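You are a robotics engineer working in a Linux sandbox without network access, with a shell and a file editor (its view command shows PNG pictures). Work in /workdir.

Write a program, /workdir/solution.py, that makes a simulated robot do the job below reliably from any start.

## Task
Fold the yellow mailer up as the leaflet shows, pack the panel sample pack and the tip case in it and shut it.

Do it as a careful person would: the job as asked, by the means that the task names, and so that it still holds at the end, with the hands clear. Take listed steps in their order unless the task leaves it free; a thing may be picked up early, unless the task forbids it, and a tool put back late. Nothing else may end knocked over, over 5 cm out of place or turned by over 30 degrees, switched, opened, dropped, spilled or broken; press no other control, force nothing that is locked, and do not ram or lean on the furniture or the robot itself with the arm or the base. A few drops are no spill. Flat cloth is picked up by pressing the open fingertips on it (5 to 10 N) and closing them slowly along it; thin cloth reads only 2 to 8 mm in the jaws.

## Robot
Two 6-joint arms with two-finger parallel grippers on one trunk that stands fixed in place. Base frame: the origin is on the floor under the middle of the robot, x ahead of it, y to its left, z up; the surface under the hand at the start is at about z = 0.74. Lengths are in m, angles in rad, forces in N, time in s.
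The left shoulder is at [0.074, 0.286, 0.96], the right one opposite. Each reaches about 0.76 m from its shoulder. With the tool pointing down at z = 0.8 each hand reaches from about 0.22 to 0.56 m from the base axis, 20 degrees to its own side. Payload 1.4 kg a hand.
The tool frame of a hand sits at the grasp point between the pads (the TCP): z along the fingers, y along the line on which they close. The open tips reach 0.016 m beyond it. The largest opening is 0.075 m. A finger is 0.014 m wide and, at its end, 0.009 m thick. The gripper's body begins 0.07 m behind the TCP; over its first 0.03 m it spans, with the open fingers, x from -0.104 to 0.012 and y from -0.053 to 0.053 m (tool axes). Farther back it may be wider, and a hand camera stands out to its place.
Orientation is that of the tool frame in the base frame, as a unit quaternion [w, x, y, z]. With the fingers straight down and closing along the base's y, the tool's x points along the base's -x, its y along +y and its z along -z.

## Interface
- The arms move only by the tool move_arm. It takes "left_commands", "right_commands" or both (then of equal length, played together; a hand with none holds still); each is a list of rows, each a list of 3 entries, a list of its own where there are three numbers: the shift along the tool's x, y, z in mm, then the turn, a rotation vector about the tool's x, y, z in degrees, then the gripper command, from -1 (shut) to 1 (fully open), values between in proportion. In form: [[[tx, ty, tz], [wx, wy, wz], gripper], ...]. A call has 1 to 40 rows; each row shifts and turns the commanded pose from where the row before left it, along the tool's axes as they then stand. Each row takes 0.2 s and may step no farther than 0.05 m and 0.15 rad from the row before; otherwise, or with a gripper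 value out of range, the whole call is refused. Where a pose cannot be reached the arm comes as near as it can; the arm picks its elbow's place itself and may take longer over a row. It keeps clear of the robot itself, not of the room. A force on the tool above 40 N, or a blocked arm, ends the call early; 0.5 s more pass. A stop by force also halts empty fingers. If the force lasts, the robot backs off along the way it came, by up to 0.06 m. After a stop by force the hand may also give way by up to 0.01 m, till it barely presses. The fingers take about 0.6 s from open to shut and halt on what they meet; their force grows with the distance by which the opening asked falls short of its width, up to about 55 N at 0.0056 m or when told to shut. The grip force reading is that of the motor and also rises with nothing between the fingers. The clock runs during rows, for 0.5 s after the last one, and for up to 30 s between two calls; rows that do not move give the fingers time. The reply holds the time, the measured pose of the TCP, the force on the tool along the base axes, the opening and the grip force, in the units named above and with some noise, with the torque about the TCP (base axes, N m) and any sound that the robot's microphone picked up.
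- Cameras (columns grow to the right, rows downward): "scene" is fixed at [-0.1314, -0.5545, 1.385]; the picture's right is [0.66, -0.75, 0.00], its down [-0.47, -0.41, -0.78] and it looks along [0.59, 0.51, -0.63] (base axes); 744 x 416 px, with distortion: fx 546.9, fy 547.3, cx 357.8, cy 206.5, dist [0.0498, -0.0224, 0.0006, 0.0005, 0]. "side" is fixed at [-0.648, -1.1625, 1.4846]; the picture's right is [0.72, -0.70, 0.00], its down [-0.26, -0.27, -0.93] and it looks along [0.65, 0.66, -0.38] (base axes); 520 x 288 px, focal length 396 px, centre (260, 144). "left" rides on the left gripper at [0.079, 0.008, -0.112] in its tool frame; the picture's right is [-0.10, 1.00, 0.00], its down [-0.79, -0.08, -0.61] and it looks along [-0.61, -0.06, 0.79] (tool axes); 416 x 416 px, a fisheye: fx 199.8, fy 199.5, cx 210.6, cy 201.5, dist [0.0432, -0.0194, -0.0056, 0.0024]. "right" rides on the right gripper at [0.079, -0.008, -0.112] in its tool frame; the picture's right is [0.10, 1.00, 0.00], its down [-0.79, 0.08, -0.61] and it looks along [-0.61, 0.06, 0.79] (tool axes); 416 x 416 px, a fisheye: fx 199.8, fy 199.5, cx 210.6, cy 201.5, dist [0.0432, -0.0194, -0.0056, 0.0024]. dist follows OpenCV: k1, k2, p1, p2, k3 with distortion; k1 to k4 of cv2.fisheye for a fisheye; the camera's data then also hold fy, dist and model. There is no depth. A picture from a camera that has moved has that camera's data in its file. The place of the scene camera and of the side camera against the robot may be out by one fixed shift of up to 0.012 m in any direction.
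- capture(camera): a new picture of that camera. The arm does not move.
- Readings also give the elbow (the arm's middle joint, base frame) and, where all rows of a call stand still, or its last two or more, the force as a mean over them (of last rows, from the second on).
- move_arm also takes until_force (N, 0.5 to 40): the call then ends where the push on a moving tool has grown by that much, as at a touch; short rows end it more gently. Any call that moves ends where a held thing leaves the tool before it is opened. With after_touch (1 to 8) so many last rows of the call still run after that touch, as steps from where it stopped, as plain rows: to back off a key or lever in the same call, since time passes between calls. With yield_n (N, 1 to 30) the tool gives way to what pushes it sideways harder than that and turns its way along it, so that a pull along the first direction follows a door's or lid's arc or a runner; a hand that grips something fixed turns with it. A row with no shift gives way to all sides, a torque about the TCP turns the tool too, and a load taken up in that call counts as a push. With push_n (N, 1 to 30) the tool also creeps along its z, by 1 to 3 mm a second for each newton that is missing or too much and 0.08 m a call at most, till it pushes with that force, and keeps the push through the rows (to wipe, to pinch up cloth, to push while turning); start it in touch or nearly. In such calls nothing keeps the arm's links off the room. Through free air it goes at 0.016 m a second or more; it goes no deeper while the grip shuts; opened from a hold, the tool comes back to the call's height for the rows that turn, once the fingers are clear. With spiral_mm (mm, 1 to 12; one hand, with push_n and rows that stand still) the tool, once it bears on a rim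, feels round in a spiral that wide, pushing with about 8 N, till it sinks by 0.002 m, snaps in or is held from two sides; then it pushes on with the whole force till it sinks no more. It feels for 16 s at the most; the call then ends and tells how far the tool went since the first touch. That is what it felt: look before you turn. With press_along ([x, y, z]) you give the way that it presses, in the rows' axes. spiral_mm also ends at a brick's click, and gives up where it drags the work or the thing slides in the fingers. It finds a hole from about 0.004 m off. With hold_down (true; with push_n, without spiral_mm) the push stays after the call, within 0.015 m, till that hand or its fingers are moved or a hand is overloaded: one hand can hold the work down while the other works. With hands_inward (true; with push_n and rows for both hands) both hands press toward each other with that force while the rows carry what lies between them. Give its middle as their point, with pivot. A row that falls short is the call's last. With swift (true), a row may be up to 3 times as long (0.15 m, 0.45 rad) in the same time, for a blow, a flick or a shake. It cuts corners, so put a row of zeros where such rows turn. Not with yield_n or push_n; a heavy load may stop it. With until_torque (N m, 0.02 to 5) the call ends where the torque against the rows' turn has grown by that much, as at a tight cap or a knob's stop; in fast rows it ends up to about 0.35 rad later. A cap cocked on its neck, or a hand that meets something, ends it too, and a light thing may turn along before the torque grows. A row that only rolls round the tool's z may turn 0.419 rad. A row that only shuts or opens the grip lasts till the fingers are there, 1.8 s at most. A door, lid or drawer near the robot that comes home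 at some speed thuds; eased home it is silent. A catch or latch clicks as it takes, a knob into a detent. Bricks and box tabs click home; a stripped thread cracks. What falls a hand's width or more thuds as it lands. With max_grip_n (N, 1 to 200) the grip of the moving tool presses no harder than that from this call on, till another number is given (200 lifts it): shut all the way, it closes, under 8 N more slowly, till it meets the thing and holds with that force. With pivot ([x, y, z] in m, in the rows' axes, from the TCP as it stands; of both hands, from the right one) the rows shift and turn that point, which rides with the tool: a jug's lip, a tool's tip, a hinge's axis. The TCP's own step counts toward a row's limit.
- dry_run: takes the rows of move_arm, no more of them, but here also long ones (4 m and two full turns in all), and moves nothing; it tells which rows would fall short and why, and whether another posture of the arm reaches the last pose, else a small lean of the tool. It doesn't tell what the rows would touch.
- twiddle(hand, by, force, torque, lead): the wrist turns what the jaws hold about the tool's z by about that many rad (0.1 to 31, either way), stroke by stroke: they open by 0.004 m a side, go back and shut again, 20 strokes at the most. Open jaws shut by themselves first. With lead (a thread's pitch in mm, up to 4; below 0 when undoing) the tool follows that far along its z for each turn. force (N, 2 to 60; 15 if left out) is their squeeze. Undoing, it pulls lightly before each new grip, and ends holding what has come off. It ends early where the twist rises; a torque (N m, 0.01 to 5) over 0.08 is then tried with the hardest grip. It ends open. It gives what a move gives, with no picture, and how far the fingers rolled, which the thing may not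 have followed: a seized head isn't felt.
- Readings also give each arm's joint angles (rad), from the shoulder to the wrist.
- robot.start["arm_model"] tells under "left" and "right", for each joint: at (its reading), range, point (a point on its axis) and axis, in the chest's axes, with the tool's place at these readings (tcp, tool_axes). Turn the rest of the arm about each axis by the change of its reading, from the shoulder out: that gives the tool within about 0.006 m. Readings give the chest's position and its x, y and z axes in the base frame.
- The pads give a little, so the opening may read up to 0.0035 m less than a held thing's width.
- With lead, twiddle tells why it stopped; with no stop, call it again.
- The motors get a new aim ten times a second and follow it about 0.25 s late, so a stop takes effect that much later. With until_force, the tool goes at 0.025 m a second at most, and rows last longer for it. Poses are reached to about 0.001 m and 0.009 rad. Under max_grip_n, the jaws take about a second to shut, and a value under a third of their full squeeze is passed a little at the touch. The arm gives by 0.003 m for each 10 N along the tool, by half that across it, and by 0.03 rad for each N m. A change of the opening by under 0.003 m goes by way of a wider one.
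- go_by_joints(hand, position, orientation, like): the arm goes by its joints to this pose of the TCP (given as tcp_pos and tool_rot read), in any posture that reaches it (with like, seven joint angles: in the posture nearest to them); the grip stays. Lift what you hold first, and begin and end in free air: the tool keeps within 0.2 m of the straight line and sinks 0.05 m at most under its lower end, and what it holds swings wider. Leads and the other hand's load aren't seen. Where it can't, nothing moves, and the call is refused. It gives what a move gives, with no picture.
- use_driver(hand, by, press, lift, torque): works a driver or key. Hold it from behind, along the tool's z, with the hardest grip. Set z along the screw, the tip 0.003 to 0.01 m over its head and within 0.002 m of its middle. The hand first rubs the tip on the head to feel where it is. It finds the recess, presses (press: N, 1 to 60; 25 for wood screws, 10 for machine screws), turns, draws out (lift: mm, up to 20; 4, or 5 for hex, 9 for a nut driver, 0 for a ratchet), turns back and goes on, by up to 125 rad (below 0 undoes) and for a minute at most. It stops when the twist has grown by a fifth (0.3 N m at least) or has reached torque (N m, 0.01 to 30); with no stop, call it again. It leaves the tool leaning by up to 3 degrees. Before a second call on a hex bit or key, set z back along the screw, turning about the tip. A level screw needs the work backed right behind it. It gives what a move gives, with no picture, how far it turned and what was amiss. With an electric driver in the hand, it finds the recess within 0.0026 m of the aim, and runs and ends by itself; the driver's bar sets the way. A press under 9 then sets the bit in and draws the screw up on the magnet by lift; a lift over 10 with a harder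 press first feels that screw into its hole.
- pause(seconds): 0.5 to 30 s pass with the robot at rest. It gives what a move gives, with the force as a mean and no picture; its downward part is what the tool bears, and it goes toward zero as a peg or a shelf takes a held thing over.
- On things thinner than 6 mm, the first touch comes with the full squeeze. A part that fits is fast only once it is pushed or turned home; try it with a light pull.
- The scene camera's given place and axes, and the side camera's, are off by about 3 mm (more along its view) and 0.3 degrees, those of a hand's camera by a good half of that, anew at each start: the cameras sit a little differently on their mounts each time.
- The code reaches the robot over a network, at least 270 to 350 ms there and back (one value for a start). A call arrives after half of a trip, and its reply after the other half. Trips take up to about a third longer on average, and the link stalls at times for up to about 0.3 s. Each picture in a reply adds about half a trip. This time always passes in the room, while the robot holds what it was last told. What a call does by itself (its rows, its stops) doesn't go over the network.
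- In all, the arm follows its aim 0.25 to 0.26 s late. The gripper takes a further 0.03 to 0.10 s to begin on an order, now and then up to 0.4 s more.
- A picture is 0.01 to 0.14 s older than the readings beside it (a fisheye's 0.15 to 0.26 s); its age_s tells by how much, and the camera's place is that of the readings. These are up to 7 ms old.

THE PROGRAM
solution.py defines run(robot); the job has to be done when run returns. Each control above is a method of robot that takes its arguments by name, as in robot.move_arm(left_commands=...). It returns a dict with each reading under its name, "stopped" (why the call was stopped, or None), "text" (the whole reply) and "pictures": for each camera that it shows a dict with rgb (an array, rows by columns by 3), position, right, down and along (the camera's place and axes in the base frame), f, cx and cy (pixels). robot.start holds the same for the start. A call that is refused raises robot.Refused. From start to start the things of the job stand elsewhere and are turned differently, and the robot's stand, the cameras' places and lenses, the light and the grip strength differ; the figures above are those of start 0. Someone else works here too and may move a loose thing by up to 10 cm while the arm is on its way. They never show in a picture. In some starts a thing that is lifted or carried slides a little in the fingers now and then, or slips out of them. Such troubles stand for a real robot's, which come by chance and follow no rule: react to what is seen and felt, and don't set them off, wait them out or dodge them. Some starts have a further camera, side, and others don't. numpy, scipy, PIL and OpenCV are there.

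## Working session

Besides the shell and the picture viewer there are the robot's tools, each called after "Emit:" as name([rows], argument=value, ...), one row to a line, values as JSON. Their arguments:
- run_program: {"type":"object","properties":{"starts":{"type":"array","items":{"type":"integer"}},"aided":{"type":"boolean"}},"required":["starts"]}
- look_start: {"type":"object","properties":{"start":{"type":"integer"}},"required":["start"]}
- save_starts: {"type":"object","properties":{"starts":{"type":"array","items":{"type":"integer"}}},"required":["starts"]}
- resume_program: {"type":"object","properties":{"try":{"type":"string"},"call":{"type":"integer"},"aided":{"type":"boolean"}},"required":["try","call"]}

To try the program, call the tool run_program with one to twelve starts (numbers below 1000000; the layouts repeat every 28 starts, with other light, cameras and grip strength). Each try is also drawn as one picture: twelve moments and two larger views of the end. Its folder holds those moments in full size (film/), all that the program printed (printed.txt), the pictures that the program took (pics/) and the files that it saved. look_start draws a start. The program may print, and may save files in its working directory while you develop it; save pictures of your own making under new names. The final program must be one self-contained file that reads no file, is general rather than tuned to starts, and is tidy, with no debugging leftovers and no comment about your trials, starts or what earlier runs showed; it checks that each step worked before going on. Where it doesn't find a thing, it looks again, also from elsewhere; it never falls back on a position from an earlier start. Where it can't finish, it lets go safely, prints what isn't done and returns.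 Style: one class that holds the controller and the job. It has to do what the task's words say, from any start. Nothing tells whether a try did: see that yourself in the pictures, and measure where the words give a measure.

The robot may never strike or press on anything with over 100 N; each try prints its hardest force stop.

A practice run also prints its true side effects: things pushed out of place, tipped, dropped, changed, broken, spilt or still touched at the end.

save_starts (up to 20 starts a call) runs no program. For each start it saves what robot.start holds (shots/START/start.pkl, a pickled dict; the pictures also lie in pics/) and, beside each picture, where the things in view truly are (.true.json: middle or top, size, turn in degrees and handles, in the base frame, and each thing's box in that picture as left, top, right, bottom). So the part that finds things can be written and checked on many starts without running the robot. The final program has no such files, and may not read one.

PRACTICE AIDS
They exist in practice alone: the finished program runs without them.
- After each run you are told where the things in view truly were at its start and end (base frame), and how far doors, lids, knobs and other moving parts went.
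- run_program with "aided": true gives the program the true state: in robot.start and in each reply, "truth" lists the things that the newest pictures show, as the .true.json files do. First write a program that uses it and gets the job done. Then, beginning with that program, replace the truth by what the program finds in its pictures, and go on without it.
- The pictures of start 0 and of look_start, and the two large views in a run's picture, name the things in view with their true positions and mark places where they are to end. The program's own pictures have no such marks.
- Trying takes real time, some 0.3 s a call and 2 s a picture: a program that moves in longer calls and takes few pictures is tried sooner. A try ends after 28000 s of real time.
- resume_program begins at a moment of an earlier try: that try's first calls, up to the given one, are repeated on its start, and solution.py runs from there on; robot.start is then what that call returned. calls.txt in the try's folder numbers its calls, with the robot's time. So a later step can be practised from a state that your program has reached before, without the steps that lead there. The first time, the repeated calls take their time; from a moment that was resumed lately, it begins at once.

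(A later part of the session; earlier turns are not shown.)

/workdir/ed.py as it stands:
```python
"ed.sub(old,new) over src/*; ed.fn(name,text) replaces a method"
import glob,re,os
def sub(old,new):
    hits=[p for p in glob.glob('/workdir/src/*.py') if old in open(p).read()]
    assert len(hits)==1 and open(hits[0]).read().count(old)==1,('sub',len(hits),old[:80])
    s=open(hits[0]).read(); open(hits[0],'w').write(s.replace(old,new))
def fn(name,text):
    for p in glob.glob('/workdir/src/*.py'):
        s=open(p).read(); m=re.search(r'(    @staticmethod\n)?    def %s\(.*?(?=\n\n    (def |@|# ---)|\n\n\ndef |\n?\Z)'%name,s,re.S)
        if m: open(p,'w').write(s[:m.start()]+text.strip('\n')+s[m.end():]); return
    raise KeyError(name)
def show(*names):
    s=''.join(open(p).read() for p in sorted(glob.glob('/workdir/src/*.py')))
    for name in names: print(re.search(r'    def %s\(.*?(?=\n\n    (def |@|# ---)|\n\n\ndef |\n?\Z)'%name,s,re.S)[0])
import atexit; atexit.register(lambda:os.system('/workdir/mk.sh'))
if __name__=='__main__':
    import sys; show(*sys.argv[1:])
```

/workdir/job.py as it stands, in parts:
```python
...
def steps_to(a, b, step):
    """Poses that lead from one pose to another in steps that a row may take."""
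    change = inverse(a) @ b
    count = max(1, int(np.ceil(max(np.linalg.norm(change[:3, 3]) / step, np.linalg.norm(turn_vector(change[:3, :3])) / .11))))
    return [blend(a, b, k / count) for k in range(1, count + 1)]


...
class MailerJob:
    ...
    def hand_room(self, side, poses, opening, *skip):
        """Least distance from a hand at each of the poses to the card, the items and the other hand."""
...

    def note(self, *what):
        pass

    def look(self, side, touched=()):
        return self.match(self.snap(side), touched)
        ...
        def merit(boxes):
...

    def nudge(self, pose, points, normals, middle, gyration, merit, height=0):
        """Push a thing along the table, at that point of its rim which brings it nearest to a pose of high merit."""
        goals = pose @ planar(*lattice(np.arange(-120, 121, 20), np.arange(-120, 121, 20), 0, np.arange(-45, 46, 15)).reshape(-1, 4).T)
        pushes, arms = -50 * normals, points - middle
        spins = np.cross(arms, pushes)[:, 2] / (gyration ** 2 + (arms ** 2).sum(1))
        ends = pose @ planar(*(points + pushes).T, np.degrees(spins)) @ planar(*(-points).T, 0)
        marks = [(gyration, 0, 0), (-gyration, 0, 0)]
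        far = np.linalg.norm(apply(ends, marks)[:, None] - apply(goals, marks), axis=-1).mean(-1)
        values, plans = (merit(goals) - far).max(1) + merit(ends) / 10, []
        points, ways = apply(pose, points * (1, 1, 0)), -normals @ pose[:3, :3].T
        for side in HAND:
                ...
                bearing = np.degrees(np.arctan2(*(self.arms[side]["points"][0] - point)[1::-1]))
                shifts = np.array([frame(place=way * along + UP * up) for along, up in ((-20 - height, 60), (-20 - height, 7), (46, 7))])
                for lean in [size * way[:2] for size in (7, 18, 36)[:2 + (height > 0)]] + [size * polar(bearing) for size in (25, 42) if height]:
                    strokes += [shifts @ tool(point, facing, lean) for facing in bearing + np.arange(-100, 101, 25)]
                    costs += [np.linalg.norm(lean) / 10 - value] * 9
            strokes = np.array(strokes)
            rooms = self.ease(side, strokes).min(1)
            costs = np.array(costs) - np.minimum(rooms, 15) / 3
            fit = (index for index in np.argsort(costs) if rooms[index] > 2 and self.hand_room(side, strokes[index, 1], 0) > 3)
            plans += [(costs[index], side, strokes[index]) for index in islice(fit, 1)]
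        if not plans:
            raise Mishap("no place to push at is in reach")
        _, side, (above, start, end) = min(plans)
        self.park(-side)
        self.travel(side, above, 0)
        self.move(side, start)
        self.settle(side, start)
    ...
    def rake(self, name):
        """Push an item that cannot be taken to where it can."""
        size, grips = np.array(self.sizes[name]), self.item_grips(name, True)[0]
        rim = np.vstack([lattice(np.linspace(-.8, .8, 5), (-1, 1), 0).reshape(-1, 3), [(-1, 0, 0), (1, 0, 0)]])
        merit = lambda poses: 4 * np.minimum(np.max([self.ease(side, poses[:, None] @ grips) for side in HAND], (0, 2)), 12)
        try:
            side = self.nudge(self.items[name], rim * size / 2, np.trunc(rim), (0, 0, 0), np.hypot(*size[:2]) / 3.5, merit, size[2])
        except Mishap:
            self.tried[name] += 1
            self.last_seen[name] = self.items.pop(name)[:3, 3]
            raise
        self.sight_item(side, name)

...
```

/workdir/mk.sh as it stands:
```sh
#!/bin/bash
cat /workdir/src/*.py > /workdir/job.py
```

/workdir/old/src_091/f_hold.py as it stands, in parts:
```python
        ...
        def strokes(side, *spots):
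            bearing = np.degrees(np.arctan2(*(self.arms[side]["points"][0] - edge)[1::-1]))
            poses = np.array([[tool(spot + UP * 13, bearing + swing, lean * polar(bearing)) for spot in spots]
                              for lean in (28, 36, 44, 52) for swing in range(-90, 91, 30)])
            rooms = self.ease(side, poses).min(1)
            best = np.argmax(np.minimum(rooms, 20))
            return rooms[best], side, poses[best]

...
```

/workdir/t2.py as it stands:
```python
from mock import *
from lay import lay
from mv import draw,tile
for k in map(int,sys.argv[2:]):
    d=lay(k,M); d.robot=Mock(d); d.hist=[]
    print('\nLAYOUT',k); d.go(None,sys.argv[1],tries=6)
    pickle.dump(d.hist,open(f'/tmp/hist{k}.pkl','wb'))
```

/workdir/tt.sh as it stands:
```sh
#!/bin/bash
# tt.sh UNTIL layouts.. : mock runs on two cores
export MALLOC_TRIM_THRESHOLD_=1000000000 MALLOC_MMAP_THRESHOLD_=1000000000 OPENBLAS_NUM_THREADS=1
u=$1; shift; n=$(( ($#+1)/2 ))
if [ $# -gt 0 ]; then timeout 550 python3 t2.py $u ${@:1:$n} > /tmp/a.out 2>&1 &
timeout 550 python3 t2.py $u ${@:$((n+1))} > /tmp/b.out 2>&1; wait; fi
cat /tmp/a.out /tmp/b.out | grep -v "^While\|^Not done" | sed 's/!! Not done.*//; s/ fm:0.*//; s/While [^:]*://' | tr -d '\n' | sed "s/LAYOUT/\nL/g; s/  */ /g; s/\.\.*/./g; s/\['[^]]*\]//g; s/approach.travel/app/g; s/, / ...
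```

```bash
cd /workdir && cat > e_.py <<'E'
from ed import *
sub('''    def nudge(self, pose, points, normals, middle, gyration, merit, height=0):
        """Push a thing along the table, at that point of its rim which brings it nearest to a pose of high merit."""
''','''    def nudge(self, pose, points, normals, middle, gyration, merit, height=0, item=None):
        """Push the box or an item along the table, at that point of its rim which brings it nearest to a pose of high merit."""
        def clear(above, start, end):
            way = np.array(steps_to(above, start, 15) + steps_to(start, end, 15))
            return self.hand_room(side, start, 0) > 3 and (not item or self.hand_room(side, way, 0, item).min() > 6)

''')
sub("if rooms[index] > 2 and self.hand_room(side, strokes[index, 1], 0) > 3)","if rooms[index] > 2 and clear(*strokes[index]))")
sub("merit, size[2])","merit, size[2], name)")
E
python3 e_.py; cat > fin.sh <<'E'
#!/bin/bash
# fin.sh : job.py without the notes -> final.py
cd /workdir; ./mk.sh
python3 - <<'P'
import re
s=open('job.py').read()
s=s.replace('''    def note(self, *what):
        pass

''','')
s=re.sub(r'(?m)^ *self\.note\(.*\n','',s)
s=re.sub(r'(?m)^ *self\.why = .*\n','',s)
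open('final.py','w').write(s)
compile(s,'final.py','exec')
P
wc -l final.py
E
chmod +x fin.sh; ./fin.sh; W=300 ./tt.sh sl 20 26; rm -rf old/src_093; cp -r src old/src_093; df -h /workdir | tail -1
```

```text
2285 final.py

L 20.rfw2 . nudge 1 box [102. 203.] -183 -126c+ c+ c+ c+ .c+ <lack 11>.c+ c- .c- .c+ .c+ .c+ .c+ .c- .c+ .c+ .
L 26. nudge 1 box [131. 98.] -143 -109rfw2 nudge 1 box [119. 105.] -109 -102rfw3 nudge -1 box [-144. -55.] -102 38rfw4 rfw5 . nudge 1 box [134. 93.] -121 -12 nudge 1 box [134. 81.] -12 95c+ [1 crease_back/let_go plate:-9@[-78,-73,17]].c+ <lack 11>c+ .c+ <lack 28>c- .c- .c+ .<lack 10>.c- .<lack 12>c-

/dev/vda        252G  8.5G   73G  11% /
```

Emit:
run_program(starts=[55,49,54,39,36,46,48,30,43,31,37,51], aided=true)

```text
start 55: the program ran to its end; ended at 1556 s after 679 calls; force stops 0; side effects: none; picture: runs/093_start55/film.png
truly, at the start (base frame, m): yellow mailer middle [0.236, -0.142, 0.741], turned -167.0 degrees; panel sample pack middle [0.52, -0.019, 0.749], turned -46.0 degrees; yellow mailer inside top [0.237, -0.145, 0.743], turned -167.0 degrees; tip case middle [0.6, -0.097, 0.748], turned 159.0 degrees; yellow mailer left front ear middle [0.324, -0.037, 0.741], turned to -0.0 degrees (shut 90.0, open 0.0); yellow mailer front wall middle [0.218, -0.06, 0.741], turned to 0.0 degrees (shut 90.0, open 0.0); yellow mailer left lid wing middle [0.369, -0.281, 0.741], turned to 0.0 degrees (shut 90.0, open 0.0); yellow mailer lid middle [0.273, -0.303, 0.741], turned to -0.0 degrees (shut 90.0, open 0.0); yellow mailer left back ear middle [0.36, -0.197, 0.741], turned to 0.0 degrees (shut 90.0, open 0.0); yellow mailer left outer wall middle [0.351, -0.115, 0.741], turned to -0.0 degrees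 (shut 90.0, open 0.0); yellow mailer tuck flap middle [0.29, -0.379, 0.741], turned to -0.0 degrees (shut 90.0, open 0.0); yellow mailer left wall top middle [0.383, -0.108, 0.741], turned to 0.0 degrees (shut 90.0, open 0.0); yellow mailer back wall middle [0.255, -0.223, 0.741], turned to -0.0 degrees (shut 90.0, open 0.0); yellow mailer left inner wall middle [0.415, -0.101, 0.741], turned to 0.0 degrees (shut 90.0, open 0.0); leaflet middle [0.587, -0.388, 0.873], turned -130.0 degrees; yellow mailer right lid wing middle [0.177, -0.325, 0.741], turned to 0.0 degrees (shut 90.0, open 0.0)
truly, at the end (base frame, m): yellow mailer middle [0.423, -0.142, 0.741], turned -85.0 degrees; panel sample pack middle [0.41, -0.143, 0.752], turned -84.0 degrees; yellow mailer inside top [0.427, -0.142, 0.743], turned -85.0 degrees; tip case middle [0.46, -0.149, 0.751], turned -85.0 degrees; driver card middle [0.185, -0.444, 0.76], turned -132.0 degrees; yellow mailer right wall top middle [0.43, -0.227, 0.801], turned to 90.0 degrees (shut 90.0, open 0.0); brake nut middle [0.117, -0.371, 0.747], turned -135.0 degrees; yellow mailer right front ear middle [0.398, -0.23, 0.771], turned to 89.4 degrees (shut 90.0, open 0.0); wire spool middle [0.124, -0.477, 0.757], turned -135.0 degrees; yellow mailer right outer wall middle [0.43, -0.23, 0.771], turned to 89.5 degrees (shut 90.0, open 0.0); yellow mailer right inner wall middle [0.43, -0.223, 0.772], turned to 89.3 degrees (shut 90.0, open 0.0); yellow mailer right lid wing middle [0.435, -0.215, 0.777], turned to 99.1 degrees (shut 90.0, open 0.0); yellow mailer front wall middle [0.367, -0.147, 0.771], turned to 85.8 degrees (shut 90.0, open 0.0); yellow mailer tuck flap middle [0.374, -0.146, 0.77], turned to 82.8 degrees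 (shut 90.0, open 0.0); yellow mailer lid middle [0.428, -0.142, 0.798], turned to 96.1 degrees (shut 90.0, open 0.0); pressure washer middle [0.046, -0.414, 0.744], turned -135.0 degrees
truly, parts that move: yellow mailer left front ear turns from 90 (shut) to 0 (open) degrees: -0 at the start, -0 to -0 on the way, 0 at the end; yellow mailer front wall turns from 90 (shut) to 0 (open) degrees: 0 at the start, 0 to 0.1 on the way, 0.1 at the end; yellow mailer left lid wing turns from 90 (shut) to 0 (open) degrees: 0 at the start, 0 to 0 on the way, 0 at the end; yellow mailer lid turns from 90 (shut) to 0 (open) degrees: -0 at the start, -0 to -0 on the way, -0 at the end; yellow mailer left back ear turns from 90 (shut) to 0 (open) degrees: 0 at the start, 0 to 0 on the way, 0 at the end; yellow mailer left outer wall turns from 90 (shut) to 0 (open) degrees: -0 at the start, -0 to 0.1 on the way, 0.1 at the end; yellow mailer tuck flap turns from 90 (shut) to 0 (open) degrees: -0 at the start, -0 to -0 on the way, -0 at the end; yellow mailer left wall top turns from 90 (shut) to 0 (open) degrees: 0 at the start, 0 to 0 on the way, 0 at the end
While folding the back wall: stopped in row 5 (left hand): the held thing left the tool.
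The mailer is folded, packed and shut.
 fm:1 rfw:4 fb:0 fbw:2 ffw:1 flbe:1 flfe:1 frbe:1 frfe:1 rrw:1 rlw:1 ptc:1 psp:1 frw:1 ftf:1 flw:1 sl:1

start 49: the program ran to its end; ended at 1543 s after 727 calls; force stops 1, the hardest at 52 N; side effects: none; picture: runs/093_start49/film.png
truly, at the start (base frame, m): yellow mailer middle [0.238, -0.217, 0.741], turned 114.0 degrees; panel sample pack middle [0.477, -0.065, 0.749], turned -57.0 degrees; yellow mailer inside top [0.234, -0.219, 0.743], turned 114.0 degrees; tip case middle [0.329, -0.004, 0.748], turned -165.0 degrees; yellow mailer left wall top middle [0.3, -0.355, 0.741], turned to 0.0 degrees (shut 90.0, open 0.0); yellow mailer left inner wall middle [0.313, -0.385, 0.741], turned to 0.0 degrees (shut 90.0, open 0.0); yellow mailer left outer wall middle [0.286, -0.325, 0.741], turned to -0.0 degrees (shut 90.0, open 0.0); yellow mailer right front ear middle [0.269, -0.085, 0.741], turned to -0.0 degrees (shut 90.0, open 0.0); yellow mailer left back ear middle [0.207, -0.35, 0.741], turned to 0.0 degrees (shut 90.0, open 0.0); yellow mailer left front ear middle [0.357, -0.283, 0.741], turned to -0.0 degrees (shut 90.0, open 0.0); yellow mailer right inner wall middle [0.164, -0.05, 0.741], turned to -0.0 degrees (shut 90.0, open 0.0); yellow mailer right wall top middle [0.177, -0.08, 0.741], turned to -0.0 degrees (shut 90.0, open 0.0); yellow mailer right outer wall middle [0.19, -0.11, 0.741], turned to -0.0 degrees (shut 90.0, open 0.0); yellow mailer left lid wing middle [0.127, -0.375, 0.741], turned to 0.0 degrees (shut 90.0, open 0.0); yellow mailer back wall middle [0.162, -0.252, 0.741], turned to -0.0 degrees (shut 90.0, open 0.0); yellow mailer front wall middle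 [0.314, -0.184, 0.741], turned to 0.0 degrees (shut 90.0, open 0.0)
truly, at the end (base frame, m): yellow mailer middle [0.392, -0.154, 0.741], turned -78.0 degrees; panel sample pack middle [0.283, -0.478, 0.749], turned -120.0 degrees; yellow mailer inside top [0.396, -0.153, 0.743], turned -78.0 degrees; tip case middle [0.208, -0.389, 0.748], turned -180.0 degrees; yellow mailer tuck flap middle [0.457, -0.14, 0.931], turned to 0.0 degrees (shut 90.0, open 0.0); yellow mailer right lid wing middle [0.472, -0.238, 0.853], turned to 0.4 degrees (shut 90.0, open 0.0); yellow mailer right wall top middle [0.409, -0.237, 0.801], turned to 90.3 degrees (shut 90.0, open 0.0); yellow mailer right front ear middle [0.377, -0.244, 0.772], turned to 89.4 degrees (shut 90.0, open 0.0); yellow mailer right outer wall middle [0.41, -0.241, 0.771], turned to 89.5 degrees (shut 90.0, open 0.0); yellow mailer right inner wall middle [0.409, -0.234, 0.772], turned to 89.0 degrees (shut 90.0, open 0.0); yellow mailer front wall middle [0.336, -0.165, 0.771], turned to 84.4 degrees (shut 90.0, open 0.0); yellow mailer lid middle [0.452, -0.141, 0.853], turned to -0.0 degrees (shut 90.0, open 0.0); driver card middle [0.12, -0.495, 0.76], turned -130.0 degrees; brake nut middle [0.046, -0.442, 0.747], turned -135.0 degrees; leaflet middle [0.542, -0.466, 0.873], turned -140.0 degrees; yellow mailer left lid wing middle [0.432, -0.045, 0.853], turned to 0.7 degrees (shut 90.0, open 0.0)
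truly, parts that move: yellow mailer left wall top turns from 90 (shut) to 0 (open) degrees: 0 at the start, 0 to 0 on the way, 0 at the end; yellow mailer left inner wall turns from 90 (shut) to 0 (open) degrees: 0 at the start, 0 to 0 on the way, 0 at the end; yellow mailer left outer wall turns from 90 (shut) to 0 (open) degrees: -0 at the start, -0 to -0 on the way, 0 at the end; yellow mailer right front ear turns from 90 (shut) to 0 (open) degrees: -0 at the start, -0 to -0 on the way, 0 at the end; yellow mailer left back ear turns from 90 (shut) to 0 (open) degrees: 0 at the start, 0 to 0 on the way, 0 at the end; yellow mailer left front ear turns from 90 (shut) to 0 (open) degrees: -0 at the start, -0 to -0 on the way, 0 at the end; yellow mailer right inner wall turns from 90 (shut) to 0 (open) degrees: -0 at the start, -0 to -0 on the way, -0 at the end; yellow mailer right wall top turns from 90 (shut) to 0 (open) degrees: -0 at the start, -0 to -0 on the way, -0 at the end
While rolling the right wall: the right arm fell short.
While packing the tip case: the tip case is not where it was.
While packing the tip case: the tip case is not where it was.
While packing the tip case: the tip case is not where it was.
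While packing the tip case: the tip case is not where it was.
While packing the tip case: the tip case is not where it was.
Not done: packing the tip case, packing the sample pack, folding the right wing, folding t
 fm:1 rfw:5 fb:0 fbw:1 ffw:1 flbe:1 flfe:1 frbe:1 frfe:1 rrw:2 rlw:1 ptc:5

start 54: the program ran to its end; ended at 1685 s after 749 calls; force stops 1, the hardest at 43 N; side effects: none; picture: runs/093_start54/film.png
truly, at the start (base frame, m): yellow mailer middle [0.253, -0.22, 0.741], turned -111.0 degrees; panel sample pack middle [0.472, -0.032, 0.749], turned -151.0 degrees; yellow mailer inside top [0.257, -0.222, 0.743], turned -111.0 degrees; tip case middle [0.552, -0.1, 0.748], turned -139.0 degrees; yellow mailer left inner wall middle [0.318, -0.049, 0.741], turned to 0.0 degrees (shut 90.0, open 0.0); yellow mailer left wall top middle [0.306, -0.079, 0.741], turned to 0.0 degrees (shut 90.0, open 0.0); yellow mailer left front ear middle [0.214, -0.09, 0.741], turned to -0.0 degrees (shut 90.0, open 0.0); yellow mailer left outer wall middle [0.295, -0.11, 0.741], turned to -0.0 degrees (shut 90.0, open 0.0); yellow mailer left back ear middle [0.368, -0.148, 0.741], turned to 0.0 degrees (shut 90.0, open 0.0); yellow mailer back wall middle [0.331, -0.25, 0.741], turned to -0.0 degrees (shut 90.0, open 0.0); yellow mailer right back ear middle [0.291, -0.351, 0.741], turned to 0.0 degrees (shut 90.0, open 0.0); yellow mailer right outer wall middle [0.211, -0.331, 0.741], turned to -0.0 degrees (shut 90.0, open 0.0); yellow mailer front wall middle [0.175, -0.191, 0.741], turned to 0.0 degrees (shut 90.0, open 0.0); yellow mailer lid middle [0.408, -0.279, 0.741], turned to -0.0 degrees (shut 90.0, open 0.0); yellow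 mailer right wall top middle [0.199, -0.362, 0.741], turned to 0.0 degrees (shut 90.0, open 0.0); yellow mailer right lid wing middle [0.373, -0.371, 0.741], turned to 0.0 degrees (shut 90.0, open 0.0)
truly, at the end (base frame, m): yellow mailer middle [0.416, -0.15, 0.741], turned -89.0 degrees; panel sample pack middle [0.398, -0.16, 0.752], turned -88.0 degrees; yellow mailer inside top [0.42, -0.15, 0.743], turned -89.0 degrees; tip case middle [0.453, -0.151, 0.751], turned -88.0 degrees; yellow mailer right wall top middle [0.418, -0.236, 0.801], turned to 88.4 degrees (shut 90.0, open 0.0); yellow mailer right front ear middle [0.388, -0.236, 0.77], turned to 89.5 degrees (shut 90.0, open 0.0); yellow mailer right outer wall middle [0.418, -0.239, 0.771], turned to 89.5 degrees (shut 90.0, open 0.0); yellow mailer right lid wing middle [0.42, -0.224, 0.777], turned to 98.8 degrees (shut 90.0, open 0.0); yellow mailer right inner wall middle [0.418, -0.232, 0.772], turned to 90.9 degrees (shut 90.0, open 0.0); driver card middle [0.12, -0.495, 0.76], turned -130.0 degrees; yellow mailer front wall middle [0.362, -0.152, 0.771], turned to 90.1 degrees (shut 90.0, open 0.0); yellow mailer tuck flap middle [0.366, -0.152, 0.77], turned to 86.9 degrees (shut 90.0, open 0.0); yellow mailer lid middle [0.418, -0.15, 0.798], turned to 92.5 degrees (shut 90.0, open 0.0); yellow mailer right back ear middle [0.449, -0.235, 0.77], turned to 89.5 degrees (shut 90.0, open 0.0); brake nut middle [0.046, -0.442, 0.747], turned -135.0 degrees; wire spool middle [0.053, -0.548, 0.757], turned -135.0 degrees
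truly, parts that move: yellow mailer left inner wall turns from 90 (shut) to 0 (open) degrees: 0 at the start, 0 to 0 on the way, 0 at the end; yellow mailer left wall top turns from 90 (shut) to 0 (open) degrees: 0 at the start, 0 to 0 on the way, 0 at the end; yellow mailer left front ear turns from 90 (shut) to 0 (open) degrees: -0 at the start, -0 to -0 on the way, -0 at the end; yellow mailer left outer wall turns from 90 (shut) to 0 (open) degrees: -0 at the start, -0 to -0 on the way, -0 at the end; yellow mailer left back ear turns from 90 (shut) to 0 (open) degrees: 0 at the start, 0 to 0 on the way, 0 at the end; yellow mailer back wall turns from 90 (shut) to 0 (open) degrees: -0 at the start, -0 to -0 on the way, -0 at the end; yellow mailer right back ear turns from 90 (shut) to 0 (open) degrees: 0 at the start, 0 to 0 on the way, 0 at the end; yellow mailer right outer wall turns from 90 (shut) to 0 (open) degrees: -0 at the start, -0 to -0 on the way, -0 at the end
While folding the back wall: the sample pack has moved.
While rolling the left wall: stopped in row 4 (left hand): the force on the tool passed it
The mailer is folded, packed and shut.
 fm:1 rfw:6 fb:0 fbw:2 ffw:1 flbe:1 flfe:1 frbe:1 frfe:1 rrw:1 rlw:2 ptc:1 psp:1 frw:1 ftf:2 flw:1 sl:1

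start 39: the program ran to its end; ended at 1492 s after 658 calls; force stops 0; side effects: none; picture: runs/093_start39/film.png
truly, at the start (base frame, m): yellow mailer middle [0.376, -0.081, 0.741], turned -175.0 degrees; panel sample pack middle [0.507, 0.083, 0.749], turned -157.0 degrees; yellow mailer inside top [0.376, -0.085, 0.743], turned -175.0 degrees; tip case middle [0.684, -0.05, 0.748], turned -174.0 degrees; yellow mailer back wall middle [0.382, -0.164, 0.741], turned to -0.0 degrees (shut 90.0, open 0.0); yellow mailer lid middle [0.389, -0.246, 0.741], turned to -0.0 degrees (shut 90.0, open 0.0); yellow mailer right back ear middle [0.274, -0.171, 0.741], turned to 0.0 degrees (shut 90.0, open 0.0); yellow mailer right lid wing middle [0.29, -0.254, 0.741], turned to 0.0 degrees (shut 90.0, open 0.0); yellow mailer right outer wall middle [0.258, -0.09, 0.741], turned to -0.0 degrees (shut 90.0, open 0.0); yellow mailer tuck flap middle [0.395, -0.324, 0.741], turned to -0.0 degrees (shut 90.0, open 0.0); yellow mailer left back ear middle [0.49, -0.154, 0.741], turned to 0.0 degrees (shut 90.0, open 0.0); yellow mailer left lid wing middle [0.487, -0.239, 0.741], turned to 0.0 degrees (shut 90.0, open 0.0); yellow mailer right wall top middle [0.225, -0.093, 0.741], turned to 0.0 degrees (shut 90.0, open 0.0); yellow mailer right inner wall middle [0.193, -0.095, 0.741], turned to 0.0 degrees (shut 90.0, open 0.0); yellow mailer left outer wall middle [0.493, -0.072, 0.741], turned to -0.0 degrees (shut 90.0, open 0.0); yellow mailer front wall middle [0.369, 0.002, 0.741], turned to 0.0 degrees (shut 90.0, open 0.0)
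truly, at the end (base frame, m): yellow mailer middle [0.412, -0.161, 0.741], turned -88.0 degrees; panel sample pack middle [0.397, -0.165, 0.752], turned 91.0 degrees; yellow mailer inside top [0.416, -0.161, 0.743], turned -88.0 degrees; tip case middle [0.449, -0.165, 0.751], turned -88.0 degrees; brake nut middle [0.152, -0.407, 0.747], turned -135.0 degrees; driver card middle [0.226, -0.46, 0.76], turned -130.0 degrees; yellow mailer right wall top middle [0.414, -0.247, 0.801], turned to 89.0 degrees (shut 90.0, open 0.0); yellow mailer right front ear middle [0.381, -0.247, 0.772], turned to 89.4 degrees (shut 90.0, open 0.0); wire spool middle [0.159, -0.513, 0.757], turned -135.0 degrees; brake disc middle [0.057, -0.361, 0.744], turned -135.0 degrees; yellow mailer right outer wall middle [0.414, -0.25, 0.771], turned to 89.5 degrees (shut 90.0, open 0.0); yellow mailer right lid wing middle [0.417, -0.234, 0.777], turned to 101.9 degrees (shut 90.0, open 0.0); pressure washer middle [0.081, -0.449, 0.744], turned -135.0 degrees; yellow mailer right inner wall middle [0.414, -0.243, 0.772], turned to 90.3 degrees (shut 90.0, open 0.0); yellow mailer front wall middle [0.355, -0.163, 0.771], turned to 85.1 degrees (shut 90.0, open 0.0); yellow mailer tuck flap middle [0.361, -0.163, 0.77], turned to 85.7 degrees (shut 90.0, open 0.0)
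truly, parts that move: yellow mailer back wall turns from 90 (shut) to 0 (open) degrees: -0 at the start, -0 to -0 on the way, -0 at the end; yellow mailer lid turns from 90 (shut) to 0 (open) degrees: -0 at the start, -0 to -0 on the way, -0 at the end; yellow mailer right back ear turns from 90 (shut) to 0 (open) degrees: 0 at the start, 0 to 0 on the way, 0 at the end; yellow mailer right lid wing turns from 90 (shut) to 0 (open) degrees: 0 at the start, 0 to 0 on the way, 0 at the end; yellow mailer right outer wall turns from 90 (shut) to 0 (open) degrees: -0 at the start, -0 to -0 on the way, 0 at the end; yellow mailer tuck flap turns from 90 (shut) to 0 (open) degrees: -0 at the start, -0 to -0 on the way, -0 at the end; yellow mailer left back ear turns from 90 (shut) to 0 (open) degrees: 0 at the start, 0 to 0 on the way, 0 at the end; yellow mailer left lid wing turns from 90 (shut) to 0 (open) degrees: 0 at the start, 0 to 0 on the way, 0 at the end
While folding the back wall: stopped in row 5 (right hand): the held thing left the tool.
While packing the tip case: the tip case is not in the right hand.
The mailer is folded, packed and shut.
 fm:1 rfw:3 fb:0 fbw:2 ffw:1 flbe:1 flfe:1 frbe:1 frfe:1 rrw:1 rlw:2 ptc:3 psp:1 frw:1 ftf:1 flw:1 sl:1

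start 36: the program ran to its end; ended at 1293 s after 582 calls; force stops 1, the hardest at 40 N; side effects: none; picture: runs/093_start36/film.png
truly, at the start (base frame, m): yellow mailer middle [0.339, -0.149, 0.741], turned -176.0 degrees; panel sample pack middle [0.571, -0.202, 0.749], turned 76.0 degrees; yellow mailer inside top [0.339, -0.153, 0.743], turned -176.0 degrees; tip case middle [0.466, 0.027, 0.748], turned 135.0 degrees; yellow mailer right back ear middle [0.237, -0.239, 0.741], turned to 0.0 degrees (shut 90.0, open 0.0); yellow mailer right lid wing middle [0.253, -0.321, 0.741], turned to 0.0 degrees (shut 90.0, open 0.0); yellow mailer back wall middle [0.345, -0.232, 0.741], turned to -0.0 degrees (shut 90.0, open 0.0); yellow mailer lid middle [0.351, -0.314, 0.741], turned to -0.0 degrees (shut 90.0, open 0.0); yellow mailer right outer wall middle [0.221, -0.157, 0.741], turned to -0.0 degrees (shut 90.0, open 0.0); yellow mailer tuck flap middle [0.357, -0.392, 0.741], turned to -0.0 degrees (shut 90.0, open 0.0); yellow mailer right wall top middle [0.188, -0.16, 0.741], turned to 0.0 degrees (shut 90.0, open 0.0); yellow mailer left lid wing middle [0.45, -0.307, 0.741], turned to 0.0 degrees (shut 90.0, open 0.0); yellow mailer left back ear middle [0.453, -0.222, 0.741], turned to 0.0 degrees (shut 90.0, open 0.0); yellow mailer right inner wall middle [0.156, -0.162, 0.741], turned to 0.0 degrees (shut 90.0, open 0.0); yellow mailer front wall middle [0.333, -0.066, 0.741], turned to 0.0 degrees (shut 90.0, open 0.0); yellow mailer right front ear middle [0.224, -0.075, 0.741], turned to -0.0 degrees (shut 90.0, open 0.0)
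truly, at the end (base frame, m): yellow mailer middle [0.419, -0.214, 0.741], turned -92.0 degrees; panel sample pack middle [0.397, -0.218, 0.752], turned 87.0 degrees; yellow mailer inside top [0.423, -0.214, 0.743], turned -92.0 degrees; tip case middle [0.447, -0.216, 0.751], turned -88.0 degrees; yellow mailer right wall top middle [0.416, -0.299, 0.801], turned to 88.5 degrees (shut 90.0, open 0.0); yellow mailer right front ear middle [0.382, -0.298, 0.772], turned to 89.4 degrees (shut 90.0, open 0.0); yellow mailer right lid wing middle [0.417, -0.287, 0.777], turned to 99.2 degrees (shut 90.0, open 0.0); yellow mailer right outer wall middle [0.415, -0.302, 0.771], turned to 89.5 degrees (shut 90.0, open 0.0); yellow mailer right inner wall middle [0.416, -0.295, 0.772], turned to 90.8 degrees (shut 90.0, open 0.0); yellow mailer front wall middle [0.362, -0.212, 0.771], turned to 84.5 degrees (shut 90.0, open 0.0); yellow mailer lid middle [0.42, -0.214, 0.798], turned to 91.9 degrees (shut 90.0, open 0.0); yellow mailer tuck flap middle [0.368, -0.212, 0.77], turned to 87.4 degrees (shut 90.0, open 0.0); yellow mailer right back ear middle [0.445, -0.3, 0.769], turned to 89.5 degrees (shut 90.0, open 0.0); driver card middle [0.12, -0.495, 0.76], turned -130.0 degrees; brake nut middle [0.046, -0.442, 0.747], turned -135.0 degrees; yellow mailer left wall top middle [0.423, -0.129, 0.801], turned to 89.6 degrees (shut 90.0, open 0.0)
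truly, parts that move: yellow mailer right back ear turns from 90 (shut) to 0 (open) degrees: 0 at the start, 0 to 0 on the way, 0 at the end; yellow mailer right lid wing turns from 90 (shut) to 0 (open) degrees: 0 at the start, 0 to 0 on the way, 0 at the end; yellow mailer back wall turns from 90 (shut) to 0 (open) degrees: -0 at the start, -0 to -0 on the way, -0 at the end; yellow mailer lid turns from 90 (shut) to 0 (open) degrees: -0 at the start, -0 to -0 on the way, -0 at the end; yellow mailer right outer wall turns from 90 (shut) to 0 (open) degrees: -0 at the start, -0 to -0 on the way, 0 at the end; yellow mailer tuck flap turns from 90 (shut) to 0 (open) degrees: -0 at the start, -0 to -0 on the way, -0 at the end; yellow mailer right wall top turns from 90 (shut) to 0 (open) degrees: 0 at the start, 0 to 0 on the way, -0 at the end; yellow mailer left lid wing turns from 90 (shut) to 0 (open) degrees: 0 at the start, 0 to 0 on the way, 0 at the end
While packing the sample pack: stopped in row 1 (right hand): the force on the tool passed
While folding the left wing: the left arm fell short.
The mailer is folded, packed and shut.
 fm:1 rfw:3 fb:0 fbw:1 ffw:1 flbe:1 flfe:1 frbe:1 frfe:1 rrw:1 rlw:1 ptc:1 psp:2 frw:2 ftf:1 flw:2 sl:1

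start 46: the program ran to its end; ended at 1296 s after 581 calls; force stops 0; side effects: none; picture: runs/093_start46/film.png
truly, at the start (base frame, m): yellow mailer middle [0.314, -0.193, 0.741], turned -93.0 degrees; panel sample pack middle [0.445, 0.128, 0.749], turned -23.0 degrees; yellow mailer inside top [0.318, -0.193, 0.743], turned -93.0 degrees; tip case middle [0.557, -0.006, 0.748], turned -94.0 degrees; yellow mailer left inner wall middle [0.324, -0.01, 0.741], turned to 0.0 degrees (shut 90.0, open 0.0); yellow mailer left wall top middle [0.322, -0.042, 0.741], turned to 0.0 degrees (shut 90.0, open 0.0); yellow mailer left front ear middle [0.238, -0.08, 0.741], turned to -0.0 degrees (shut 90.0, open 0.0); yellow mailer left outer wall middle [0.321, -0.075, 0.741], turned to -0.0 degrees (shut 90.0, open 0.0); yellow mailer left back ear middle [0.402, -0.089, 0.741], turned to 0.0 degrees (shut 90.0, open 0.0); yellow mailer back wall middle [0.398, -0.197, 0.741], turned to -0.0 degrees (shut 90.0, open 0.0); yellow mailer right outer wall middle [0.308, -0.311, 0.741], turned to -0.0 degrees (shut 90.0, open 0.0); yellow mailer front wall middle [0.231, -0.188, 0.741], turned to 0.0 degrees (shut 90.0, open 0.0); yellow mailer right back ear middle [0.391, -0.306, 0.741], turned to 0.0 degrees (shut 90.0, open 0.0); yellow mailer right wall top middle [0.306, -0.344, 0.741], turned to 0.0 degrees (shut 90.0, open 0.0); yellow mailer right front ear middle [0.227, -0.297, 0.741], turned to -0.0 degrees (shut 90.0, open 0.0); yellow mailer right inner wall middle [0.305, -0.376, 0.741], turned to 0.0 degrees (shut 90.0, open 0.0)
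truly, at the end (base frame, m): yellow mailer middle [0.397, -0.146, 0.741], turned -89.0 degrees; panel sample pack middle [0.384, -0.157, 0.752], turned -88.0 degrees; yellow mailer inside top [0.401, -0.146, 0.743], turned -89.0 degrees; tip case middle [0.431, -0.151, 0.751], turned -88.0 degrees; yellow mailer right wall top middle [0.399, -0.231, 0.801], turned to 86.9 degrees (shut 90.0, open 0.0); yellow mailer right front ear middle [0.367, -0.232, 0.771], turned to 89.4 degrees (shut 90.0, open 0.0); driver card middle [0.156, -0.46, 0.76], turned -130.0 degrees; yellow mailer right outer wall middle [0.399, -0.235, 0.771], turned to 89.5 degrees (shut 90.0, open 0.0); yellow mailer right inner wall middle [0.399, -0.228, 0.772], turned to 92.4 degrees (shut 90.0, open 0.0); yellow mailer right lid wing middle [0.405, -0.22, 0.777], turned to 98.7 degrees (shut 90.0, open 0.0); brake nut middle [0.081, -0.407, 0.747], turned -135.0 degrees; yellow mailer front wall middle [0.341, -0.147, 0.771], turned to 86.2 degrees (shut 90.0, open 0.0); yellow mailer lid middle [0.403, -0.146, 0.798], turned to 96.3 degrees (shut 90.0, open 0.0); yellow mailer tuck flap middle [0.349, -0.147, 0.77], turned to 82.6 degrees (shut 90.0, open 0.0); wire spool middle [0.088, -0.513, 0.757], turned -135.0 degrees; pressure washer middle [0.011, -0.449, 0.744], turned -135.0 degrees
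truly, parts that move: yellow mailer left inner wall turns from 90 (shut) to 0 (open) degrees: 0 at the start, 0 to 0 on the way, 0 at the end; yellow mailer left wall top turns from 90 (shut) to 0 (open) degrees: 0 at the start, 0 to 0 on the way, 0 at the end; yellow mailer left front ear turns from 90 (shut) to 0 (open) degrees: -0 at the start, -0 to -0 on the way, -0 at the end; yellow mailer left outer wall turns from 90 (shut) to 0 (open) degrees: -0 at the start, -0 to -0 on the way, -0 at the end; yellow mailer left back ear turns from 90 (shut) to 0 (open) degrees: 0 at the start, 0 to 0 on the way, 0 at the end; yellow mailer back wall turns from 90 (shut) to 0 (open) degrees: -0 at the start, -0 to -0 on the way, -0 at the end; yellow mailer right outer wall turns from 90 (shut) to 0 (open) degrees: -0 at the start, -0 to -0 on the way, -0 at the end; yellow mailer front wall turns from 90 (shut) to 0 (open) degrees: 0 at the start, 0 to 0 on the way, 0 at the end
The mailer is folded, packed and shut.
 fm:1 rfw:4 fb:0 fbw:1 ffw:1 flbe:1 flfe:1 frbe:1 frfe:1 rrw:1 rlw:1 ptc:1 psp:1 frw:1 ftf:1 flw:1 sl:1

start 48: the program ran to its end; ended at 1509 s after 689 calls; force stops 0; side effects: none; picture: runs/093_start48/film.png
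truly, at the start (base frame, m): yellow mailer middle [0.241, -0.28, 0.741], turned -163.0 degrees; panel sample pack middle [0.465, -0.054, 0.749], turned 54.0 degrees; yellow mailer inside top [0.242, -0.284, 0.743], turned -163.0 degrees; tip case middle [0.554, -0.124, 0.748], turned -175.0 degrees; yellow mailer left front ear middle [0.321, -0.17, 0.741], turned to -0.0 degrees (shut 90.0, open 0.0); yellow mailer back wall middle [0.265, -0.36, 0.741], turned to -0.0 degrees (shut 90.0, open 0.0); yellow mailer front wall middle [0.216, -0.2, 0.741], turned to 0.0 degrees (shut 90.0, open 0.0); yellow mailer right back ear middle [0.161, -0.39, 0.741], turned to 0.0 degrees (shut 90.0, open 0.0); yellow mailer lid middle [0.289, -0.438, 0.741], turned to -0.0 degrees (shut 90.0, open 0.0); yellow mailer left back ear middle [0.369, -0.327, 0.741], turned to 0.0 degrees (shut 90.0, open 0.0); yellow mailer right outer wall middle [0.128, -0.315, 0.741], turned to -0.0 degrees (shut 90.0, open 0.0); yellow mailer left outer wall middle [0.354, -0.245, 0.741], turned to -0.0 degrees (shut 90.0, open 0.0); yellow mailer right lid wing middle [0.195, -0.467, 0.741], turned to 0.0 degrees (shut 90.0, open 0.0); yellow mailer left lid wing middle [0.384, -0.41, 0.741], turned to 0.0 degrees (shut 90.0, open 0.0); yellow mailer left wall top middle [0.385, -0.236, 0.741], turned to 0.0 degrees (shut 90.0, open 0.0); yellow mailer left inner wall middle [0.416, -0.226, 0.741], turned to 0.0 degrees (shut 90.0, open 0.0)
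truly, at the end (base frame, m): yellow mailer middle [0.404, -0.23, 0.741], turned -94.0 degrees; panel sample pack middle [0.386, -0.233, 0.752], turned -95.0 degrees; yellow mailer inside top [0.408, -0.23, 0.743], turned -94.0 degrees; tip case middle [0.439, -0.238, 0.751], turned -94.0 degrees; yellow mailer right wall top middle [0.399, -0.315, 0.801], turned to 87.3 degrees (shut 90.0, open 0.0); yellow mailer right lid wing middle [0.4, -0.303, 0.777], turned to 98.7 degrees (shut 90.0, open 0.0); yellow mailer lid middle [0.405, -0.23, 0.798], turned to 91.7 degrees (shut 90.0, open 0.0); yellow mailer right outer wall middle [0.398, -0.318, 0.771], turned to 89.5 degrees (shut 90.0, open 0.0); yellow mailer right inner wall middle [0.399, -0.311, 0.772], turned to 92.0 degrees (shut 90.0, open 0.0); yellow mailer front wall middle [0.35, -0.226, 0.771], turned to 89.6 degrees (shut 90.0, open 0.0); yellow mailer tuck flap middle [0.353, -0.226, 0.77], turned to 87.8 degrees (shut 90.0, open 0.0); yellow mailer right back ear middle [0.428, -0.317, 0.769], turned to 89.5 degrees (shut 90.0, open 0.0); yellow mailer left wall top middle [0.41, -0.145, 0.801], turned to 86.8 degrees (shut 90.0, open 0.0); driver card middle [0.152, -0.531, 0.76], turned -125.0 degrees; yellow mailer back wall middle [0.458, -0.233, 0.771], turned to 90.8 degrees (shut 90.0, open 0.0); brake nut middle [0.081, -0.477, 0.747], turned -135.0 degrees
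truly, parts that move: yellow mailer left front ear turns from 90 (shut) to 0 (open) degrees: -0 at the start, -0 to -0 on the way, 0 at the end; yellow mailer back wall turns from 90 (shut) to 0 (open) degrees: -0 at the start, -0 to -0 on the way, -0 at the end; yellow mailer front wall turns from 90 (shut) to 0 (open) degrees: 0 at the start, 0 to 0 on the way, 0 at the end; yellow mailer right back ear turns from 90 (shut) to 0 (open) degrees: 0 at the start, 0 to 0 on the way, 0 at the end; yellow mailer lid turns from 90 (shut) to 0 (open) degrees: -0 at the start, -0 to -0 on the way, -0 at the end; yellow mailer left back ear turns from 90 (shut) to 0 (open) degrees: 0 at the start, 0 to 0 on the way, 0 at the end; yellow mailer right outer wall turns from 90 (shut) to 0 (open) degrees: -0 at the start, -0 to -0 on the way, -0 at the end; yellow mailer left outer wall turns from 90 (shut) to 0 (open) degrees: -0 at the start, -0 to -0 on the way, 0 at the end
While folding the right back ear: the sample pack is not where it was.
The mailer is folded, packed and shut.
 fm:1 rfw:4 fb:0 fbw:1 ffw:1 flbe:1 flfe:1 frbe:2 frfe:1 rrw:1 rlw:1 ptc:1 psp:1 frw:1 ftf:1 flw:1 sl:1

start 30: the program ran to its end; ended at 1793 s after 795 calls; force stops 1, the hardest at 40 N; side effects: none; picture: runs/093_start30/film.png
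truly, at the start (base frame, m): yellow mailer middle [0.264, -0.273, 0.741], turned -97.0 degrees; panel sample pack middle [0.328, -0.032, 0.749], turned 83.0 degrees; yellow mailer inside top [0.268, -0.274, 0.743], turned -97.0 degrees; tip case middle [0.451, -0.114, 0.748], turned 148.0 degrees; yellow mailer left inner wall middle [0.285, -0.091, 0.741], turned to 0.0 degrees (shut 90.0, open 0.0); yellow mailer left wall top middle [0.281, -0.123, 0.741], turned to 0.0 degrees (shut 90.0, open 0.0); yellow mailer left outer wall middle [0.278, -0.156, 0.741], turned to 0.0 degrees (shut 90.0, open 0.0); yellow mailer left front ear middle [0.195, -0.156, 0.741], turned to -0.0 degrees (shut 90.0, open 0.0); yellow mailer left back ear middle [0.358, -0.175, 0.741], turned to 0.0 degrees (shut 90.0, open 0.0); yellow mailer back wall middle [0.347, -0.283, 0.741], turned to -0.0 degrees (shut 90.0, open 0.0); yellow mailer front wall middle [0.181, -0.264, 0.741], turned to 0.0 degrees (shut 90.0, open 0.0); yellow mailer right outer wall middle [0.251, -0.391, 0.741], turned to -0.0 degrees (shut 90.0, open 0.0); yellow mailer right back ear middle [0.333, -0.391, 0.741], turned to 0.0 degrees (shut 90.0, open 0.0); yellow mailer right front ear middle [0.17, -0.372, 0.741], turned to -0.0 degrees (shut 90.0, open 0.0); yellow mailer right wall top middle [0.247, -0.423, 0.741], turned to 0.0 degrees (shut 90.0, open 0.0); yellow mailer left lid wing middle [0.44, -0.194, 0.741], turned to 0.0 degrees (shut 90.0, open 0.0)
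truly, at the end (base frame, m): yellow mailer middle [0.395, -0.167, 0.741], turned -84.0 degrees; yellow mailer inside top [0.399, -0.167, 0.743], turned -84.0 degrees; tip case middle [0.428, -0.167, 0.751], turned -84.0 degrees; yellow mailer right wall top middle [0.404, -0.252, 0.8], turned to 90.6 degrees (shut 90.0, open 0.0); yellow mailer right front ear middle [0.372, -0.255, 0.771], turned to 89.4 degrees (shut 90.0, open 0.0); yellow mailer right outer wall middle [0.405, -0.255, 0.771], turned to 89.5 degrees (shut 90.0, open 0.0); yellow mailer right inner wall middle [0.404, -0.248, 0.771], turned to 88.7 degrees (shut 90.0, open 0.0); yellow mailer right lid wing middle [0.408, -0.24, 0.777], turned to 98.8 degrees (shut 90.0, open 0.0); yellow mailer front wall middle [0.339, -0.174, 0.771], turned to 86.3 degrees (shut 90.0, open 0.0); yellow mailer tuck flap middle [0.346, -0.173, 0.77], turned to 83.3 degrees (shut 90.0, open 0.0); yellow mailer lid middle [0.399, -0.167, 0.798], turned to 95.7 degrees (shut 90.0, open 0.0); driver card middle [0.156, -0.53, 0.76], turned -130.0 degrees; brake nut middle [0.081, -0.477, 0.747], turned -135.0 degrees; yellow mailer left wall top middle [0.385, -0.083, 0.801], turned to 85.2 degrees (shut 90.0, open 0.0); yellow mailer back wall middle [0.45, -0.161, 0.771], turned to 86.8 degrees (shut 90.0, open 0.0); yellow mailer left front ear middle [0.353, -0.086, 0.771], turned to 89.4 degrees (shut 90.0, open 0.0)
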